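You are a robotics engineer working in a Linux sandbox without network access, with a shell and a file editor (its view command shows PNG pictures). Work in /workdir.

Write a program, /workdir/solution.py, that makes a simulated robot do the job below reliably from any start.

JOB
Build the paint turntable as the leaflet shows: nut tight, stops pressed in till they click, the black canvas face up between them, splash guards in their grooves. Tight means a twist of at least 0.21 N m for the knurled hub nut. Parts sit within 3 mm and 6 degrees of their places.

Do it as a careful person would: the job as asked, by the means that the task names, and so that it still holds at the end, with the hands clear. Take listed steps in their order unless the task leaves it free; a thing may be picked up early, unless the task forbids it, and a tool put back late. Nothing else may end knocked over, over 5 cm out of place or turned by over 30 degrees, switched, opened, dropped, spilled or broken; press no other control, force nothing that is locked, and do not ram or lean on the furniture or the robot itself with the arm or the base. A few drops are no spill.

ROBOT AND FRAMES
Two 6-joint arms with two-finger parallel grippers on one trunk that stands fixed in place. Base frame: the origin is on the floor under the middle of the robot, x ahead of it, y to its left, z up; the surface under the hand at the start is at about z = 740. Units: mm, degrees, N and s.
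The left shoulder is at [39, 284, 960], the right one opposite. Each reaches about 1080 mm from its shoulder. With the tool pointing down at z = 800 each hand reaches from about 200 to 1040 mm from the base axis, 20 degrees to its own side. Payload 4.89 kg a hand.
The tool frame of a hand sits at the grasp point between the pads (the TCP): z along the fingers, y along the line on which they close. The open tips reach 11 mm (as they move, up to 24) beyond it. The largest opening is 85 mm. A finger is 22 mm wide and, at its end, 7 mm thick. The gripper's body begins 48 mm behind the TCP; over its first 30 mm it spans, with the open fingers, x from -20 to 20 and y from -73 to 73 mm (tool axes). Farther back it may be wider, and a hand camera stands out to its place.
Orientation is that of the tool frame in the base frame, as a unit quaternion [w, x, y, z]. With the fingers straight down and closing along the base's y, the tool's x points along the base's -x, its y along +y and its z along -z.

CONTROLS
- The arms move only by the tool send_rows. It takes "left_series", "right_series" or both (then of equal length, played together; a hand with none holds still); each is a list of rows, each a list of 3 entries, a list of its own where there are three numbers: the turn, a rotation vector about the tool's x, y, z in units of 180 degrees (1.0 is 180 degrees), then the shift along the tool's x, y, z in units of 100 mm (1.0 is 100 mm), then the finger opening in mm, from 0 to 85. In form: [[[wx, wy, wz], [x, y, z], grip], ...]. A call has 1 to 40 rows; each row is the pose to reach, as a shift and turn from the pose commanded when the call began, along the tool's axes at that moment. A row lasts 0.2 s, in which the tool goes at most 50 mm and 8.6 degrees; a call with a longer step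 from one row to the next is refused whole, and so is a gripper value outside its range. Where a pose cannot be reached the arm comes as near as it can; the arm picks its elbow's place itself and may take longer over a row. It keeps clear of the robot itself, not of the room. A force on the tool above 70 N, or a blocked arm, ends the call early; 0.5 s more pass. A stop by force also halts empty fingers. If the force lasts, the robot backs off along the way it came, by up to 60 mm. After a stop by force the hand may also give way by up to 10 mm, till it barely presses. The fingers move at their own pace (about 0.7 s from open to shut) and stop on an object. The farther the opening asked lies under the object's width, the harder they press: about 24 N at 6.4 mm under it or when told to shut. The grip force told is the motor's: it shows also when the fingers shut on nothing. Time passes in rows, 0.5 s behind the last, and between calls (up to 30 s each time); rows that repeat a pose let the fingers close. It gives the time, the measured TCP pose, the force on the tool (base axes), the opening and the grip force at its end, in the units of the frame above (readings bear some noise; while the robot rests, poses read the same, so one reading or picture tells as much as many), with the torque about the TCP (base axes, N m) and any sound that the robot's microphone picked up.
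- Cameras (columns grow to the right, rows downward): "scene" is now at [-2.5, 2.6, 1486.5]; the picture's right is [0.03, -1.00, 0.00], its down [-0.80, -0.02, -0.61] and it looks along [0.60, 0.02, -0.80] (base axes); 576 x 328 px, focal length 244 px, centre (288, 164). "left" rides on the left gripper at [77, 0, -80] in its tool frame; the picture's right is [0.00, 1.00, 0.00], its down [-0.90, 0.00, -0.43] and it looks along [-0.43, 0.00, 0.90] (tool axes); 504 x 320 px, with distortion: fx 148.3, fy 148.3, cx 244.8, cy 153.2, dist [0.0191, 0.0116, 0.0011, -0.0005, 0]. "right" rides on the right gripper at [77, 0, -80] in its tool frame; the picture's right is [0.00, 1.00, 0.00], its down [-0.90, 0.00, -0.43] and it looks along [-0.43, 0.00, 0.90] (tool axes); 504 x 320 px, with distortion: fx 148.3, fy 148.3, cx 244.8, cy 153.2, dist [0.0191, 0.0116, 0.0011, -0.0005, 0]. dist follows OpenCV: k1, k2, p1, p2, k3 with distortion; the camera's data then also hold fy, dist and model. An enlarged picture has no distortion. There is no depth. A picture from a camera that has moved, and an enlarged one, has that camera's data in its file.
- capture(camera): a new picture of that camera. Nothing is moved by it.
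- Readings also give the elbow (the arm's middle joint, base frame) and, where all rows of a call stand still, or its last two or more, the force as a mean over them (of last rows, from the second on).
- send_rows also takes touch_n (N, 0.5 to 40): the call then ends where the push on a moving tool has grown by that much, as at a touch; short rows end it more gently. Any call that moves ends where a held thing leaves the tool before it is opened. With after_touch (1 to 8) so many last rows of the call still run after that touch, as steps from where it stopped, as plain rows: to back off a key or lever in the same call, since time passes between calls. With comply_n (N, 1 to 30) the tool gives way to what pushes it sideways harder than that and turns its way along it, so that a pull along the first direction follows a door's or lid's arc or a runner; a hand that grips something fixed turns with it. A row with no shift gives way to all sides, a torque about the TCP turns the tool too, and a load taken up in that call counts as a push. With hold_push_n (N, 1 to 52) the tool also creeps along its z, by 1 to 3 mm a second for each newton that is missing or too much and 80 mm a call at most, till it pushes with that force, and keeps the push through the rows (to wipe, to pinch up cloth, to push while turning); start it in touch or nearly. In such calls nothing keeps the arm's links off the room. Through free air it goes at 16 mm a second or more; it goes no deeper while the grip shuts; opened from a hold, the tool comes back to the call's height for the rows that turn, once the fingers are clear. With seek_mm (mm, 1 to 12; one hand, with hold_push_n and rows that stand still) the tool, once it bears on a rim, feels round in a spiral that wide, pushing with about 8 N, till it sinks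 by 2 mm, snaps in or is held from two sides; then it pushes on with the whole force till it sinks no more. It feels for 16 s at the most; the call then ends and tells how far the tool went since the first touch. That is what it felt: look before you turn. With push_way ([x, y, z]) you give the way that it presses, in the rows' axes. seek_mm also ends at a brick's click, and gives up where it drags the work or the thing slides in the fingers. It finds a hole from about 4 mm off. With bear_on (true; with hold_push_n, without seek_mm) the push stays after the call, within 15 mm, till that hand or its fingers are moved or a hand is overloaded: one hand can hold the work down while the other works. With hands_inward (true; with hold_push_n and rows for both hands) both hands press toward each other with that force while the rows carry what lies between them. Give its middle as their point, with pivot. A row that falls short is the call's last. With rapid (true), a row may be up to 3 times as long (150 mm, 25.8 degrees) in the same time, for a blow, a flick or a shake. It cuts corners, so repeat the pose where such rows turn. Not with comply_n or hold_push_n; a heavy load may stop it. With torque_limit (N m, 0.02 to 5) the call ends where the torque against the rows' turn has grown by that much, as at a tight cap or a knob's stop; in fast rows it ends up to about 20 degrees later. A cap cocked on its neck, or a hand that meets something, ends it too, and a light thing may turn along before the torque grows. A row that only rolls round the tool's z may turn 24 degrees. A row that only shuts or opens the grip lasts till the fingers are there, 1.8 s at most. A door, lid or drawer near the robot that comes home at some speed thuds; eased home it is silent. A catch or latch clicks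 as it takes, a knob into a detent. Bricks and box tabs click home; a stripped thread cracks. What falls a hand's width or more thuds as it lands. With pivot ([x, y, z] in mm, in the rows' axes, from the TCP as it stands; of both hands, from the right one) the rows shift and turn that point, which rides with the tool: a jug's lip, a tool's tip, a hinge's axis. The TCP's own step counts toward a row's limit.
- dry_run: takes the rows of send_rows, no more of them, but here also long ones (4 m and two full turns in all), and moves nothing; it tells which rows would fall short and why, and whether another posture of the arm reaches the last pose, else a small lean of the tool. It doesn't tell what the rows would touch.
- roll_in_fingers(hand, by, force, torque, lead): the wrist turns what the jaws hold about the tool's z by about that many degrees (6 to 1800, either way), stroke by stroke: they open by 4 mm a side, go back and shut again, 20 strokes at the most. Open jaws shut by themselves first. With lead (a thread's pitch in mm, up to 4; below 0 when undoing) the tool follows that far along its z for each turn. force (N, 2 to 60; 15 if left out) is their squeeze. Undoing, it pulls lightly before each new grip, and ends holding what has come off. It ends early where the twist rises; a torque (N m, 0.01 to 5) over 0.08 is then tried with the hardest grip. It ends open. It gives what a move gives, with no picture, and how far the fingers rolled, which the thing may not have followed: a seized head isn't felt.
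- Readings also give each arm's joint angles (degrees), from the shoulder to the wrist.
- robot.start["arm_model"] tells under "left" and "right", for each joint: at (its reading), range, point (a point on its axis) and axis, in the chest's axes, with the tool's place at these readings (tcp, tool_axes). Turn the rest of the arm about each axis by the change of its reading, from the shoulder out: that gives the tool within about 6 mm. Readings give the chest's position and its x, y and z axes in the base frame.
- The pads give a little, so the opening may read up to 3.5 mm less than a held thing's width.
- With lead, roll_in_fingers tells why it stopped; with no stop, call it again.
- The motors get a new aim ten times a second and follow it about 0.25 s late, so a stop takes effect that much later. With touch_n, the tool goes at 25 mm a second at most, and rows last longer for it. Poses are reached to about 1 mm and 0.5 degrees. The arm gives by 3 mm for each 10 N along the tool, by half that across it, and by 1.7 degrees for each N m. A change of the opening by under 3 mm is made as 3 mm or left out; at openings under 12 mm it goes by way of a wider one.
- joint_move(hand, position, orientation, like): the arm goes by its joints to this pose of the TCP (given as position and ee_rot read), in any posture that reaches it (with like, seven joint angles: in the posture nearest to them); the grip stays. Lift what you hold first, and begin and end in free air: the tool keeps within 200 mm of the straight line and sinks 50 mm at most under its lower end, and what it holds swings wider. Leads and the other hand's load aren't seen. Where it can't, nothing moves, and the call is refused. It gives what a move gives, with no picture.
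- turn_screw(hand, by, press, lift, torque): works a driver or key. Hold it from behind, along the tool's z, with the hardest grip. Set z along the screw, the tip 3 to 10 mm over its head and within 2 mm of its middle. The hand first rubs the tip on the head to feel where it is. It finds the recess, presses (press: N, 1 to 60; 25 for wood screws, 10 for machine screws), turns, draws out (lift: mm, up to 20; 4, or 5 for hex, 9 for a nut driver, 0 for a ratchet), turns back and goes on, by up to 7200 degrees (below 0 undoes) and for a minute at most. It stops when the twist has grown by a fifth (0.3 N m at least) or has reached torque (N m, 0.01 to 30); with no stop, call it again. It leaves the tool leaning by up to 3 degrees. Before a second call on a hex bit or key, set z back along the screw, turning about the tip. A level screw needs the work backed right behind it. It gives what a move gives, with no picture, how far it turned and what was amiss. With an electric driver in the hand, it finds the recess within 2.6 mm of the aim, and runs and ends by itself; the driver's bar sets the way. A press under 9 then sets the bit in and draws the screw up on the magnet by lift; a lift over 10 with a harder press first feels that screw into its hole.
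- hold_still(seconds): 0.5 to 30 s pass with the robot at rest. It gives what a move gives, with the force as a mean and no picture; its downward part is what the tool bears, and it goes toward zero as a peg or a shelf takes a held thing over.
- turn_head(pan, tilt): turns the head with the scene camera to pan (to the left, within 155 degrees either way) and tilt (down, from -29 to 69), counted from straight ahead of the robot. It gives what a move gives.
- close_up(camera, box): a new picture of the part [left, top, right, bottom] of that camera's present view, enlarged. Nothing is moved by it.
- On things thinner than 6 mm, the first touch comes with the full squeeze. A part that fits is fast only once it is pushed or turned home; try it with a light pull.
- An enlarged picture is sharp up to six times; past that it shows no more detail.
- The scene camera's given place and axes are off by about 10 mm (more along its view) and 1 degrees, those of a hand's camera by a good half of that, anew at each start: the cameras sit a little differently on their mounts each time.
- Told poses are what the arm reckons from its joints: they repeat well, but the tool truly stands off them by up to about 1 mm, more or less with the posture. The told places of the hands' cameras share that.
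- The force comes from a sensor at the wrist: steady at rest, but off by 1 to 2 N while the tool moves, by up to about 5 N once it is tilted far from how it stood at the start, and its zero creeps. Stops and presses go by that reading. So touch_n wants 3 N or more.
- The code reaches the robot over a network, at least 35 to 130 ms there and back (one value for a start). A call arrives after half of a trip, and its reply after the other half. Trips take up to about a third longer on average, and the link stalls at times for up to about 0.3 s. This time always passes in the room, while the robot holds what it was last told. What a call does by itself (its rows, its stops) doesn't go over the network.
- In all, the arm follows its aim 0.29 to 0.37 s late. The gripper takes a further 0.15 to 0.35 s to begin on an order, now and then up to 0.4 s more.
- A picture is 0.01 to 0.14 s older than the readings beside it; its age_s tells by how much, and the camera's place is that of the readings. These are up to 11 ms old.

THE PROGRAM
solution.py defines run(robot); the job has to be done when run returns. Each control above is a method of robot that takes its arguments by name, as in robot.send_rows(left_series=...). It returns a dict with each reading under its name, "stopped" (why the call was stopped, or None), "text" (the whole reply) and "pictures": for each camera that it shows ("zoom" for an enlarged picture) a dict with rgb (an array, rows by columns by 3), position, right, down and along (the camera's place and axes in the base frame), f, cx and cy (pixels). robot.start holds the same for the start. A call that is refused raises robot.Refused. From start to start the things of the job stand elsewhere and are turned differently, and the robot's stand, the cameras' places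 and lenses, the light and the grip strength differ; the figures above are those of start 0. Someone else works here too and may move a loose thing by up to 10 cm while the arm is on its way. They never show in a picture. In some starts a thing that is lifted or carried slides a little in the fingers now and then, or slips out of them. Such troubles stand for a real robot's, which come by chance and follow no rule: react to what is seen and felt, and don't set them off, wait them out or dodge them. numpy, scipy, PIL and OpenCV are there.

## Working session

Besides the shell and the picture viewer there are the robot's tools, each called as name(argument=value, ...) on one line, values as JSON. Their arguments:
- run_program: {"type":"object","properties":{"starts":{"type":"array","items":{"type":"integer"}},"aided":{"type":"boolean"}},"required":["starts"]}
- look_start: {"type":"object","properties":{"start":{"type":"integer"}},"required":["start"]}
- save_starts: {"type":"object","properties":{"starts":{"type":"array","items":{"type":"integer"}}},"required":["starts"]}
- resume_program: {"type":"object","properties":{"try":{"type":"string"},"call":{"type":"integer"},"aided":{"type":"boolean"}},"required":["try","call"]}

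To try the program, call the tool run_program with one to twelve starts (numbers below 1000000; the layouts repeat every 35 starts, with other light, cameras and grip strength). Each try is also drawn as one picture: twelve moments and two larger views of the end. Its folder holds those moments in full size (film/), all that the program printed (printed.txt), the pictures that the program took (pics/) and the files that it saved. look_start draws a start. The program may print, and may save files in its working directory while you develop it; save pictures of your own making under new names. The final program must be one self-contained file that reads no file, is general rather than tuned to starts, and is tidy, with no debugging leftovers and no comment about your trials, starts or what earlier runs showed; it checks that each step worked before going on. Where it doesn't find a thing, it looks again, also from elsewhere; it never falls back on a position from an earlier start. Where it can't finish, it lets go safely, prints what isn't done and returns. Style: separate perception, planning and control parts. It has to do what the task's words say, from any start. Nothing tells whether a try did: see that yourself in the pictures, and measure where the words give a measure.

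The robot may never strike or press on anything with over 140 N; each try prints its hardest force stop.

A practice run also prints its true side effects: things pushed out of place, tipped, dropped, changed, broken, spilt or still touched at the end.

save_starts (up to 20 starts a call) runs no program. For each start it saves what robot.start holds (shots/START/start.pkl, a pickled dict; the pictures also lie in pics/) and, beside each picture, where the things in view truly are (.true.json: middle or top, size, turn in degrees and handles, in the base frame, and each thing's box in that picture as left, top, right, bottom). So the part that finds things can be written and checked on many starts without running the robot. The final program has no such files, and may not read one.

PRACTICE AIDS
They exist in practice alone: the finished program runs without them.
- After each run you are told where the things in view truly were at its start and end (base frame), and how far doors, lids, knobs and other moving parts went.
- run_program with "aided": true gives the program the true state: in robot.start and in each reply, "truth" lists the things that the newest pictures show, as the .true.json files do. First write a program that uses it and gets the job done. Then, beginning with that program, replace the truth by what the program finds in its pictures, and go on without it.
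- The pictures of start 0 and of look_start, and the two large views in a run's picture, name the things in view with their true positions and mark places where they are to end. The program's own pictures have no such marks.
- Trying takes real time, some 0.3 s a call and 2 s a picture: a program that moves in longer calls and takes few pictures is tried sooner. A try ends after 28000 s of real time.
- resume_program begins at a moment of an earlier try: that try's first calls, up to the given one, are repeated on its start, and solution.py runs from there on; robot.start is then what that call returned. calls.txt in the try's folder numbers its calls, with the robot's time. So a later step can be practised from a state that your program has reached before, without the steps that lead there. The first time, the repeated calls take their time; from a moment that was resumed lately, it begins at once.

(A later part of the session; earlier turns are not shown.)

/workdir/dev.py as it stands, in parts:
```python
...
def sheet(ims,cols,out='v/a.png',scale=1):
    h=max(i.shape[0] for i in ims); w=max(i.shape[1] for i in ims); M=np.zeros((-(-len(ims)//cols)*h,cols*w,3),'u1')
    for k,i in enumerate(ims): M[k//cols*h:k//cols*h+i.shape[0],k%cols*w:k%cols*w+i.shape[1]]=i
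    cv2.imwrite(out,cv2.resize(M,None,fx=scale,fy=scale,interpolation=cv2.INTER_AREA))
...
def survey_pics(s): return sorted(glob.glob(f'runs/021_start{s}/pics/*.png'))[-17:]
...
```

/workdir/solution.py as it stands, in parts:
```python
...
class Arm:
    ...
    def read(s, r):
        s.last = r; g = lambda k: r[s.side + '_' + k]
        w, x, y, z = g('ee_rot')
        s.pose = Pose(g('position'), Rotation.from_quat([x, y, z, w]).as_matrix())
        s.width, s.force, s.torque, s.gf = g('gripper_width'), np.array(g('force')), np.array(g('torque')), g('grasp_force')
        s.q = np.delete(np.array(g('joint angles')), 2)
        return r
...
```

```bash
cd /workdir && cat src/d_see.py src/e_kin.py
```

```text
# ======================================================================================
# Perception: fitting the kit's edges to pictures
# ======================================================================================

FREE = 50.0
RESTING = vec(FREE, FREE, 0.15, 0.1, 0.1, FREE)


def nudged(pose, x, axes=np.eye(3)):
    """A pose shifted by x[:3] and turned by x[3:], both along the given axes."""
    return pose.turned(axes @ x[3:]).shifted(axes @ x[:3])


class View:
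    """An undistorted picture, its camera, and the robot's own solids that may hide things in it."""

    def __init__(self, picture, correction=Pose(), blockers=()):
        axes = np.c_[picture["right"], picture["down"], picture["along"]]
        self.told = Pose(picture["position"], Rotation.from_matrix(axes).as_matrix())
        self.camera, self.blockers = self.told @ correction, list(blockers)
        self.f, self.centre = picture["f"], vec(picture["cx"], picture["cy"]) - 0.5
        self.rgb = cv2.GaussianBlur(np.asarray(picture["rgb"], np.float32) / 255, (0, 0), 0.8)
        self.lab = cv2.cvtColor(self.rgb, cv2.COLOR_RGB2Lab)
        self.size = vec(*self.lab.shape[1::-1])
        grain = np.median(np.linalg.norm(np.gradient(self.lab, axis=0), axis=-1))
        self.faint = 0.35 + 1.6 * grain
        self.brightness = float(np.percentile(self.rgb.mean(axis=-1), 70))

    def project(self, points, camera=None):
        camera = camera or self.camera
        q = (points - camera.p) @ camera.R
        return self.centre + self.f * q[..., :2] / np.maximum(q[..., 2:], 1e-3)

    def covers(self, pixels, border=2.0):
        return np.all((pixels >= border) & (pixels <= self.size - 1 - border), axis=-1)

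    def shows(self, points, solids=()):
        """Which of the points lie in the picture and behind nothing."""
        seen = self.covers(self.project(points))
        for solid in (*self.blockers, *solids):
            if seen.any():
                seen[seen] = ~solid.hides(self.camera.p, points[seen])
        return seen

    def pixel_size(self, point):
        return max((point - self.camera.p) @ self.camera.R[:, 2], 40.0) / self.f

    def edge_offsets(self, pixels, normals, width):
        """For each sample, the offset along its normal to the likeliest edge nearby, and how plain that edge is."""
        steps = np.arange(-math.ceil(2.5 * width) - 2, math.ceil(2.5 * width) + 2.1, 0.5)
        across = pixels[:, None] + steps[:, None] * normals[:, None]
        along = normals[:, None, ::-1] * vec(1, -1)
        profile = sum(sample(self.lab, across + t * along) for t in (-1.2, 0.0, 1.2)) / 3
        slope = np.linalg.norm(profile[:, 2:] - profile[:, :-2], axis=-1)
        before, here, after, steps = slope[:, :-2], slope[:, 1:-1], slope[:, 2:], steps[2:-2]
        merit = ((here >= before) & (here > after)) * np.sqrt(here) * np.exp(-0.5 * (steps / (1.3 * width)) ** 2)
        merit *= here ** 2 / (here ** 2 + self.faint ** 2)
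        pick = np.arange(len(pixels)), merit.argmax(axis=1)
        a, b, c = before[pick], here[pick], after[pick]
        offsets = steps[pick[1]] + np.clip(0.25 * (a - c) / np.minimum(a - 2 * b + c, -1e-6), -0.5, 0.5)
        return offsets, (merit[pick] > 0) * b ** 4 / (b ** 4 + self.faint ** 4)


def sample(image, pixels):
    pixels = np.asarray(pixels, np.float32)
    return cv2.remap(image, pixels[..., 0], pixels[..., 1], cv2.INTER_LINEAR, borderMode=cv2.BORDER_REPLICATE)


class Match:
    """The edges of a shape at a pose, paired with the edges in a view."""

    def __init__(self, view, shape, pose, others, width):
        edges = shape.edges_from(pose.inv()(view.camera.p))
        own = [s.placed(pose) for s in shape.solids]
        edges = edges[view.shows(pose(edges[:, :3]), [*own, *others])]
        pixels = view.project(pose(edges[:, :3]))
        ways = view.project(pose(edges[:, :3] + 0.1 * edges[:, 3:])) - pixels
        plain = np.linalg.norm(ways, axis=1) > 0.02 / view.pixel_size(pose.p)
        self.view, self.points, self.count = view, edges[plain, :3], int(plain.sum())
        self.normals = unit(ways[plain])[:, ::-1] * vec(-1, 1)
        self.offsets, self.weights = np.zeros(0), np.zeros(0)
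        if self.count:
            self.offsets, self.weights = view.edge_offsets(pixels[plain], self.normals, width)
        self.targets = (pixels[plain] * self.normals).sum(axis=1) + self.offsets

    def errors(self, pose, camera):
        return (self.view.project(pose(self.points), camera) * self.normals).sum(axis=1) - self.targets

    def agreement(self):
        """How many samples have an edge right where they should."""
        tolerance = max(0.9, 0.25 / self.view.pixel_size(self.view.camera.p + 150 * self.view.camera.R[:, 2]))
        return float((self.weights / (1 + (self.offsets / tolerance) ** 4)).sum())


class Fit:
    """A fitted pose, the share of its visible edges that the pictures bear out, and how many were visible."""

    def __init__(self, pose, support, count):
        self.pose, self.support, self.count = pose, support, count


def adjust(views, shape, model, spread, others, capture):
    """Robust Gauss-Newton on the edges; model(x, view) gives the pose and the camera, spread is the doubt of x."""
    x = np.zeros(len(spread))
    for share in (1.0, 0.7, 0.45, 0.3, 0.15, 0.0, 0.0):
        rows, errors, weights, widths = [], [], [], []
        for view in views:
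            pose, view.camera = model(x, view)
            width = min(max(share * capture / view.pixel_size(pose.p), 1.2), 14.0)
            match = Match(view, shape, pose, others, width)
            if match.count:
                error = match.errors(pose, view.camera)
                rows.append(np.array([match.errors(*model(x + 0.01 * e, view)) - error for e in np.eye(len(x))]).T)
                errors.append(error)
                weights.append(match.weights * min(1.0, 30 / match.count) / (0.3 * width) ** 2)
                widths.append(np.full(match.count, 0.6 * width))
        if not rows:
            break
        J, error, weight, width = np.vstack(rows) / 0.01, *map(np.concatenate, (errors, weights, widths))
        step = np.zeros(len(x))
        for _ in range(4):
            w = weight / (1 + ((error + J @ step) / width) ** 2) ** 2
            step = -np.linalg.solve(J.T @ (w[:, None] * J) + np.diag(spread ** -2), J.T @ (w * error) + x / spread ** 2)
        x += step
    matches = []
    for view in views:
        pose, view.camera = model(x, view)
        matches.append(Match(view, shape, pose, others, 1.5))
    count = sum(m.count for m in matches)
    return x, Fit(pose, sum(m.agreement() for m in matches) / max(count, 12), count)


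def refine(views, shape, pose, spread=RESTING, others=(), capture=2.5, axes=np.eye(3)):
    """The pose near a guess at which the shape's edges best meet those in the views."""
    spread = spread if shape.period else np.where(np.abs(np.r_[0, 0, 0, pose.R[:, 2] @ axes]) > 0.9, 0.01, spread)
    return adjust(views, shape, lambda x, view: (nudged(pose, x, axes), view.camera), spread, others, capture)[1]


def calibrate(views, shape, pose, doubt, others=(), capture=4.0):
    """Fits a resting thing and the error of the views' common camera mount together; doubt is in mm and degrees."""
    start = views[0].told.inv() @ views[0].camera
    x, fit = adjust(views, shape, lambda x, view: (nudged(pose, x[:6]), view.told @ nudged(start, x[6:])),
                    np.r_[RESTING, np.repeat(doubt, 3)], others, capture)
    return nudged(start, x[6:]), fit


def gripper_blockers(opening):
    """Solids in the tool frame that hide things from the hand's own camera."""
    tip, half = tip_reach(opening), opening / 2
    solids = [Box.spanning((-22, -40, -100), (22, 40, -52))]
    for side in (1, -1):
        solids += [Box.spanning((-11.8, side * (half - 0.6), tip - 40), (11.8, side * (half + 8.5), tip + 0.8)),
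                   Box.spanning((-9, side * half, tip - 45), (9, side * (half + 16), tip - 6)),
                   Box.spanning((-21, side * min(half, 15), -95), (21, side * 80, tip - 34))]
    return solids


# ======================================================================================
# Planning: the arms' kinematics and clearances
# ======================================================================================

SHOULDER = vec(60.0, 420.0, 960.0)
UPPER_ARM, FOREARM, WRIST_LINK, HAND_LENGTH = 425.0, 392.0, 100.0, 242.0
UPPER_ARM_OFFSET, FOREARM_OFFSET, HAND_OFFSET = 138.0, 7.0, 134.0
JOINT_LOW = vec(-165, -90, 9, -62, -165, -171)
JOINT_HIGH = vec(165, 108, 160, 268, 165, 171)
MIRROR = {"left": vec(1, 1, 1), "right": vec(1, -1, 1)}


def tip_reach(opening):
    """How far the fingertips reach beyond the TCP."""
    return math.sqrt(57.15 ** 2 - (opening / 2 - 4.9) ** 2) - 32.0


def _arm_plane(swivel):
    """Returns the normal of the arm's plane and a function from an angle off the vertical to a direction in it."""
    out = heading(-swivel)
    return np.cross(EZ, out), lambda t: math.sin(math.radians(t)) * out + math.cos(math.radians(t)) * EZ


def _wrist_axes(q):
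    normal, way = _arm_plane(q[0])
    slope = q[1] + q[2] - q[3] + 90
    z = math.sin(math.radians(q[4])) * way(slope + 90) - math.cos(math.radians(q[4])) * normal
    return way(slope), z


def solve_joints(side, tool, flipped=False, near_roll=0.0):
    """The six joint angles for a tool pose, or None; flipped picks the wrist that lies over a level tool."""
    m = MIRROR[side]
    p, R = tool.p * m, tool.R * np.outer(m, m)
    wrist = p - HAND_LENGTH * R[:, 2] - SHOULDER
    span = math.hypot(wrist[0], wrist[1])
    if span < HAND_OFFSET + 40:
        return None
    swivel = -math.degrees(math.atan2(wrist[1], wrist[0]) + math.asin(HAND_OFFSET / span))
    normal, way = _arm_plane(swivel)
    sign = -1 if flipped else 1
    bend = sign * math.degrees(math.acos(np.clip(-R[:, 2] @ normal, -1, 1)))
    slope = math.degrees(math.atan2(sign * R[:, 2] @ way(90), sign * R[2, 2])) - 90
    end = wrist - WRIST_LINK * way(slope)
    r, h = end @ way(90), end[2]
    cosine = (r * r + h * h - UPPER_ARM ** 2 - FOREARM ** 2) / (2 * UPPER_ARM * FOREARM)
    if abs(cosine) > 1:
        return None
    elbow = math.acos(cosine)
    lift = math.atan2(r, h) - math.atan2(FOREARM * math.sin(elbow), UPPER_ARM + FOREARM * math.cos(elbow))
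    lift, elbow = math.degrees(lift), math.degrees(elbow)
    pitch = wrap(lift + elbow + 90 - slope - 103) + 103
    x0 = -way(slope)
    roll = -math.degrees(math.atan2(R[:, 0] @ np.cross(R[:, 2], x0), R[:, 0] @ x0))
    return vec(swivel, lift, elbow, pitch, bend, near_roll + wrap(roll - near_roll))


def tool_pose(side, q):
    """The tool pose at these joint angles."""
    normal, way = _arm_plane(q[0])
    a, z = _wrist_axes(q)
    p = (SHOULDER - HAND_OFFSET * normal + UPPER_ARM * way(q[1]) + FOREARM * way(q[1] + q[2])
         + WRIST_LINK * a + HAND_LENGTH * z)
    m = MIRROR[side]
    return Pose(p * m, np.c_[-a, np.cross(a, z), z] @ rot(-q[5] * EZ) * np.outer(m, m))


def joints_allowed(q):
    return q is not None and bool(np.all(q >= JOINT_LOW) and np.all(q <= JOINT_HIGH)) and abs(q[4]) > 12


def _chain(start, end, count, radius):
    return np.c_[np.linspace(start, end, count), np.full(count, radius)]


def link_balls(side, q):
    """Balls (x, y, z, radius) that cover the arm from the shoulder to the gripper's body."""
    normal, way = _arm_plane(q[0])
    a, z = _wrist_axes(q)
    upper = SHOULDER - UPPER_ARM_OFFSET * normal
    elbow = SHOULDER - FOREARM_OFFSET * normal + UPPER_ARM * way(q[1])
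    w1 = elbow + FOREARM * way(q[1] + q[2])
    w2 = w1 - (HAND_OFFSET - FOREARM_OFFSET) * normal
    w3 = w2 + WRIST_LINK * a
    balls = np.vstack([
        _chain(upper, upper + UPPER_ARM * way(q[1]), 9, 60.0), _chain(elbow, w1, 15, 42.0),
        _chain(w1 + 22 * normal, w2, 7, 42.0), _chain(w2 - 22 * a, w3, 6, 42.0),
        _chain(w3 - 32 * z, w3 + 112 * z, 9, 40.0)])
    balls[:, :3] *= MIRROR[side]
    return balls


def gripper_balls(opening):
    """Balls in the tool frame that cover the fingers, their links and the camera."""
    tip, half = tip_reach(opening), opening / 2
    knuckle = vec(0, 54 + 0.14 * opening, -72 - 0.09 * opening)
    parts = [_chain((x, half + 3.5, tip - 3.5), (x, half + 3.5, tip - 36), 6, 3.5) for x in (-7.5, 0, 7.5)]
    parts += [_chain((0, half + 7, tip - 13), (0, half + 8, tip - 40), 4, 6.5),
              _chain((0, half + 21, tip - 54), knuckle, 5, 13.0), _chain(knuckle, (0, 30, -88), 3, 12.0),
              _chain((0, 12, -70), (0, 24, -88), 2, 21.0)]
    finger = np.vstack(parts)
    extras = np.vstack([_chain((82, 0, -93), (45, 0, -114), 3, 19.0), _chain((-45, 0, -90), (-45, 0, -106), 2, 17.0)])
    return np.vstack([finger, finger * vec(1, -1, 1, 1), extras])


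def clearance(balls, solids):
    return min((float((s.distance(balls[:, :3]) - balls[:, 3]).min()) for s in solids), default=1e3)


def placed_balls(balls, pose):
    return np.c_[pose(balls[:, :3]), balls[:, 3]]
```

```bash
cd /workdir && cat dev.py t1.py exp_lib.py mk_exp.sh; ls runs; ls runs/021_start9 runs/021_start9/pics
```

```text
import glob,json,os,sys,time
exec(''.join(open('src/'+f).read() for f in sorted(os.listdir('src')) if f[0] in 'abcde'))
np.set_printoptions(precision=2,suppress=True,linewidth=160)
def pic(p):
    d=json.load(open(p[:-4]+'.json')); d['rgb']=cv2.imread(p)[:,:,::-1].copy(); return d
CAM=Pose((77,0,-80),np.c_[[0,1,0],[-.9037,0,-.4282],[-.4282,0,.9037]])
def hand_view(p,w=85,corr=Pose()):
    v=View(pic(p),corr); tool=v.told@CAM.inv(); v.tool=tool; v.blockers=[s.placed(tool) for s in gripper_blockers(w)]; return v
def draw(view,items,scale=2):
    im=cv2.resize((view.rgb[:,:,::-1]*255).astype('u1'),None,fx=scale,fy=scale,interpolation=cv2.INTER_CUBIC)
    for shape,pose,*o in items:
        m=Match(view,shape,pose,o[0] if o else [],1.5)
        for p,off,w in zip(view.project(pose(m.points)),m.offsets,m.weights):
            good=w>.5 and abs(off)<1.2
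            cv2.circle(im,tuple(int(round((c+.5)*scale*4-2)) for c in p),4,(0,255,255) if good else (255,0,255),-1,cv2.LINE_AA,2)
    return im
def sheet(ims,cols,out='v/a.png',scale=1):
    h=max(i.shape[0] for i in ims); w=max(i.shape[1] for i in ims); M=np.zeros((-(-len(ims)//cols)*h,cols*w,3),'u1')
    for k,i in enumerate(ims): M[k//cols*h:k//cols*h+i.shape[0],k%cols*w:k%cols*w+i.shape[1]]=i
    cv2.imwrite(out,cv2.resize(M,None,fx=scale,fy=scale,interpolation=cv2.INTER_AREA))
from truth_list import truth
def T(s,name): return [t for t in truth(s%35) if name in t['name']]
def survey_pics(s): return sorted(glob.glob(f'runs/021_start{s}/pics/*.png'))[-17:]
STARTS=[0,1,5,8,9,12,15,17,45]
exec(open('dev.py').read())
for s in STARTS:
    P=survey_pics(s); b=T(s,'turntable base')[0]; B=upright(*b['centre'][:2],740,wrap(b['yaw'],90))
    for ids in ([5,8,9,10,11],[12,13,14,15,16]):
        V=[hand_view(P[i]) for i in ids]; t0=time.time()
        c,f=calibrate(V[:2],BASE,B,(5,.6),capture=6); 
        for v in V: v.camera=v.told@c
        c,f=calibrate(V,BASE,f.pose,(3,.4),capture=3)
        ind=[refine([v],BASE,f.pose,vec(5,5,.01,.01,.01,1 if k<2 else .01),capture=1) for k,v in enumerate(V)]
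        print(s,c.p,rotvec_of(c.R),f.pose.p-B.p,'%.2f sup %.2f'%(f.pose.yaw,f.support),*[(i.pose.p-f.pose.p)[:2] for i in ind],'%.1fs'%(time.time()-t0))
    if s==9: sheet([draw(v,[(BASE,f.pose)]) for v in V[:4]],2)
class Arm:
    def __init__(s, robot, side):
        s.robot, s.side = robot, side
        s.read(robot.start); s.aim = s.pose; s.grip = min(85.0, s.width) if robot.start[side+'_grasp_force']<3 else 0.0
    def read(s, r):
        s.last = r; g = lambda k: r[s.side + '_' + k]
        w, x, y, z = g('ee_rot')
        s.pose = Pose(g('position'), Rotation.from_quat([x, y, z, w]).as_matrix())
        s.width, s.force, s.torque, s.gf = g('gripper_width'), np.array(g('force')), np.array(g('torque')), g('grasp_force')
        s.q = np.delete(np.array(g('joint angles')), 2)
        return r
    def row(s, pose, grip):
        d = s.aim.inv() @ pose
        return [(rotvec_of(d.R) / 180).tolist(), (d.p / 100).tolist(), float(grip)]
    def follow(s, poses, step=45, turn=8, hold=0, grip=None, **kw):
        if grip is not None: s.grip = grip
        path, at = [], s.aim
        for p in poses:
            d, a = at.gap(p); n = max(1, math.ceil(d / step), math.ceil(a / turn))
            path += [at.toward(p, k / n) for k in range(1, n + 1)]; at = p
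        path += [path[-1]] * hold
        for i in range(0, len(path), 40):
            part = path[i:i + 40]
            r = s.read(s.robot.send_rows(**{s.side + '_series': [s.row(p, s.grip) for p in part]}, **kw))
            if r['stopped'] and 'touch_n' not in kw: s.say('STOP')
            if r['stopped'] or 'hold_push_n' in kw or 'comply_n' in kw:
                s.aim = s.pose; break
            s.aim = part[-1]
        return r
    def go(s, pose, **kw):
        r = s.follow([pose], **kw)
        if not r['stopped'] and not ({'touch_n','hold_push_n','comply_n','torque_limit'} & set(kw)):
            d, a = s.pose.gap(pose)
            if (d > 1.1 or a > 0.6) and np.linalg.norm(s.force)<4.5:
                s.aim = s.pose; r = s.follow([pose])
        return r
    def arc(s, target, flipped=False):
        q0 = solve_joints(s.side, s.aim, s.q[4] < 0, s.q[5]); q1 = solve_joints(s.side, target, flipped)
        assert joints_allowed(q1), (q1, target.p)
        fine = [tool_pose(s.side, q0 + t * (q1 - q0)) for t in np.linspace(0, 1, 200)]
        out, at = [], fine[0]
        for a, b in zip(fine, fine[1:]):
            d, an = at.gap(b)
            if d > 45 or an > 8: out.append(a); at = a
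        s.follow(out + [target]); return s.go(target) if s.pose.gap(target)[0]>1.1 else None
    def travel(s, target, z=900):
        if s.aim.p[2] < z - 5: s.go(s.reachable(s.aim.at_height(z)))
        s.arc(s.reachable(target.at_height(max(z, target.p[2])))); return s.go(target)
    def reachable(s, pose):
        back = unit((SHOULDER * MIRROR[s.side] - pose.p) * vec(1, 1, 0))
        for k in range(30):
            if joints_allowed(solve_joints(s.side, pose.shifted(5 * k * back))): return pose.shifted(5 * k * back)
        raise ValueError(pose.p)
    def jaws(s, w): return s.follow([s.aim], grip=w)
    def say(s, tag=''):
        extra = [l for l in s.last['text'].split('\n') if l.split(':')[0].replace('left_', '').replace('right_', '') not in ('time_s', 'position', 'ee_rot', 'force', 'torque', 'gripper_width', 'grasp_force', 'joint angles', 'elbow', 'chest position', 'chest axes', 'head pan, tilt') and 'allow a turn' not in l and 'mean force' not in l]
        print('%5.0f'%s.last['time_s'], tag, s.side[0], s.pose.p, 'w', s.width, 'gf', s.gf, 'F', s.force, 'T', s.torque, ' | '.join(extra).replace('the force on the tool changed by as much as was asked; the commanded pose now lies on the row\'s line, as far along as the tool got','touch')[:400])
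    def look(s, P, mag):
        q = s.pose.inv()(P) - vec(77, 0, -80); z = q @ vec(-0.43, 0, 0.903)
        u, v = 244.8 + 148.3 * q[1] / z, 153.2 + 148.3 * (q @ vec(-0.903, 0, -0.43)) / z
        a, b = 252 / mag, 160 / mag
        u, v = np.clip(u, a + .01, 504 - a - .01), np.clip(v, b + .01, 320 - b - .01)
        r = s.robot.close_up(camera=s.side, box=[float(x) for x in (u - a, v - b, u + a, v + b)])
        s.truth = r.get('truth'); return r
def tr(t, *names):
    t = t['things'] if isinstance(t, dict) else t
    return ' ; '.join('%s %s y%d t%d z%s'%(x['name'][-10:], [int(c) for c in x['centre']], x['yaw'], x['tilt'], [int(c) for c in x['foot_top_z']]) for x in t if any(n in x['name'] for n in names))
cat src/a_head.py src/b_geom.py src/e_kin.py exp_lib.py - > solution.py
002_start1
003_start0
004_start0
005_start2
006_start2
007_start0
008_start2
009_start0
010_start2
011_start2
012_start18
013_start18
014_start18
015_start18
016_start18
017_start18
018_start18
019_start18
020_start18
021_start0
021_start1
021_start12
021_start15
021_start17
021_start42
021_start45
021_start5
021_start8
021_start9
runs/021_start9:
calls.txt
film
film.png
pics
printed.txt
solution.py

runs/021_start9/pics:
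000_left.json
000_left.png
000_right.json
000_right.png
000_scene.json
000_scene.png
005_scene.json
005_scene.png
006_zoom.json
006_zoom.png
007_zoom.json
007_zoom.png
008_zoom.json
008_zoom.png
009_zoom.json
009_zoom.png
013_zoom.json
013_zoom.png
015_zoom.json
015_zoom.png
019_zoom.json
019_zoom.png
024_zoom.json
024_zoom.png
027_zoom.json
027_zoom.png
030_zoom.json
030_zoom.png
032_zoom.json
032_zoom.png
039_zoom.json
039_zoom.png
042_zoom.json
042_zoom.png
046_zoom.json
046_zoom.png
048_zoom.json
048_zoom.png
051_zoom.json
051_zoom.png
```

```bash
cd /workdir && cat solution.py | tail -45; cat truth_list.py; python -c "
exec(open('dev.py').read())
P=survey_pics(9)
sheet([cv2.imread(P[i]) for i in range(8)],2,'v/b.png',1.4)
"; cat runs/021_start9/pics/006_zoom.json
```

```text
        s.follow(out + [target]); return s.go(target) if s.pose.gap(target)[0]>1.1 else None
    def travel(s, target, z=900):
        if s.aim.p[2] < z - 5: s.go(s.reachable(s.aim.at_height(z)))
        s.arc(s.reachable(target.at_height(max(z, target.p[2])))); return s.go(target)
    def reachable(s, pose):
        back = unit((SHOULDER * MIRROR[s.side] - pose.p) * vec(1, 1, 0))
        for k in range(30):
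            if joints_allowed(solve_joints(s.side, pose.shifted(5 * k * back))): return pose.shifted(5 * k * back)
        raise ValueError(pose.p)
    def jaws(s, w): return s.follow([s.aim], grip=w)
    def say(s, tag=''):
        extra = [l for l in s.last['text'].split('\n') if l.split(':')[0].replace('left_', '').replace('right_', '') not in ('time_s', 'position', 'ee_rot', 'force', 'torque', 'gripper_width', 'grasp_force', 'joint angles', 'elbow', 'chest position', 'chest axes', 'head pan, tilt') and 'allow a turn' not in l and 'mean force' not in l]
        print('%5.0f'%s.last['time_s'], tag, s.side[0], s.pose.p, 'w', s.width, 'gf', s.gf, 'F', s.force, 'T', s.torque, ' | '.join(extra).replace('the force on the tool changed by as much as was asked; the commanded pose now lies on the row\'s line, as far along as the tool got','touch')[:400])
    def look(s, P, mag):
        q = s.pose.inv()(P) - vec(77, 0, -80); z = q @ vec(-0.43, 0, 0.903)
        u, v = 244.8 + 148.3 * q[1] / z, 153.2 + 148.3 * (q @ vec(-0.903, 0, -0.43)) / z
        a, b = 252 / mag, 160 / mag
        u, v = np.clip(u, a + .01, 504 - a - .01), np.clip(v, b + .01, 320 - b - .01)
        r = s.robot.close_up(camera=s.side, box=[float(x) for x in (u - a, v - b, u + a, v + b)])
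        s.truth = r.get('truth'); return r
def tr(t, *names):
    t = t['things'] if isinstance(t, dict) else t
    return ' ; '.join('%s %s y%d t%d z%s'%(x['name'][-10:], [int(c) for c in x['centre']], x['yaw'], x['tilt'], [int(c) for c in x['foot_top_z']]) for x in t if any(n in x['name'] for n in names))
def run(robot):
    L,R=Arm(robot,'left'),Arm(robot,'right')
    T=robot.start['truth']; T=T['things'] if isinstance(T,dict) else T
    b=[t for t in T if t['name']=='turntable base'][0]; S=vec(*b['centre'][:2],0)
    R.go(R.aim.at_height(max(1150,R.aim.p[2]))); R.arc(tool_down([400,-450,1150])); L.arc(tool_down([400,450,1050]))
    c=robot.capture(camera='scene')['pictures']['scene']
    def uv(P):
        d=P-np.array(c['position']); z=d@c['along']; return c['cx']+c['f']*(d@c['right'])/z, c['cy']+c['f']*(d@c['down'])/z
    for P,m in ((S+[0,-100,800],2),(S+[0,0,780],5),(S+[-290,-20,760],3),(S+[280,-20,760],4)):
        u,v=uv(P); a,bb=288/m,164/m; u,v=np.clip(u,a+.01,576-a-.01),np.clip(v,bb+.01,328-bb-.01)
        robot.close_up(camera='scene',box=[float(x) for x in (u-a,v-bb,u+a,v+bb)])
    for A,zp in ((L,1000),(R,1050)):
        A.travel(tool_down(S+[30,0,1020]),z=1020 if A is L else 1150); A.look(S+[0,0,790],1.8)
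        if A is L:
            A.go(tool_down(S+[-270,-40,1020])); A.look(S+[-300,-40,745],1.8)
            A.go(tool_down(S+[170,-20,1000],-10,20)); A.look(S+[320,-40,745],2.2)
        sg=1 if A is L else -1
        A.go(tool_down(S+[0,0,1020])); A.go(tool_down(S+30*heading(-90)+[0,0,1020],-90)); A.look(S+[0,0,790],1.8)
        for yaw in (-110,-20,70):
            A.go(tool_down(S+10*heading(yaw)+[0,0,865],yaw)); A.look(S+[0,0,780],6); A.say()
        A.go(A.aim.at_height(1020 if A is L else 1150))
        if A is L: L.arc(tool_down([400,450,1050]))
import json,glob,sys,os
def truth(s):
    seen={}
    for c in ('scene','left','right'):
        f=f'shots/{s}/pics/000_{c}.true.json'
        if not os.path.exists(f): continue
        for t in json.load(open(f))['things']:
            seen[(t['name'],tuple(t['centre']))]=t
    return [seen[k] for k in sorted(seen)]
if __name__=='__main__':
  for s in sorted(int(x) for x in os.listdir('shots')):
    T=truth(s); out=[]
    for n,a in (('turntable base','base'),('black primed canvas','canv'),('wide washer','wash'),('canvas stop','stop'),('splash guard','guard'),('orange cross arm','or'),('green cross arm','gr'),('thrust bearing','bear'),('turntable hub','hub'),('knurled hub nut','nut')):
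        L=[t for t in T if t['name']==n]
        if not L: out.append(a+' -'); continue
        t=L[-1]; out.append('%s %d,%d%s'%(a,t['centre'][0],t['centre'][1],('@%d'%t['yaw']) if a in('base','or','gr') or (a in('canv','guard') and abs(t['yaw'])!=180) else '')+(' TILT' if t['tilt'] else ''))
    print(s,'|'.join(out), {t['name'] for t in T}-{'turntable base','black primed canvas','wide washer','canvas stop','splash guard','orange cross arm','green cross arm','thrust bearing','turntable hub','knurled hub nut'} or '', min(t['foot_top_z'][0] for t in T))
{"position": [-4.2, -23.3, 1488.5], "right": [-0.274, -0.9617, 0.0], "down": [-0.7514, 0.2141, -0.6242], "along": [0.6003, -0.171, -0.7813], "f": 463.9, "cx": 294.8, "cy": 230.6, "age_s": 0.074}
```

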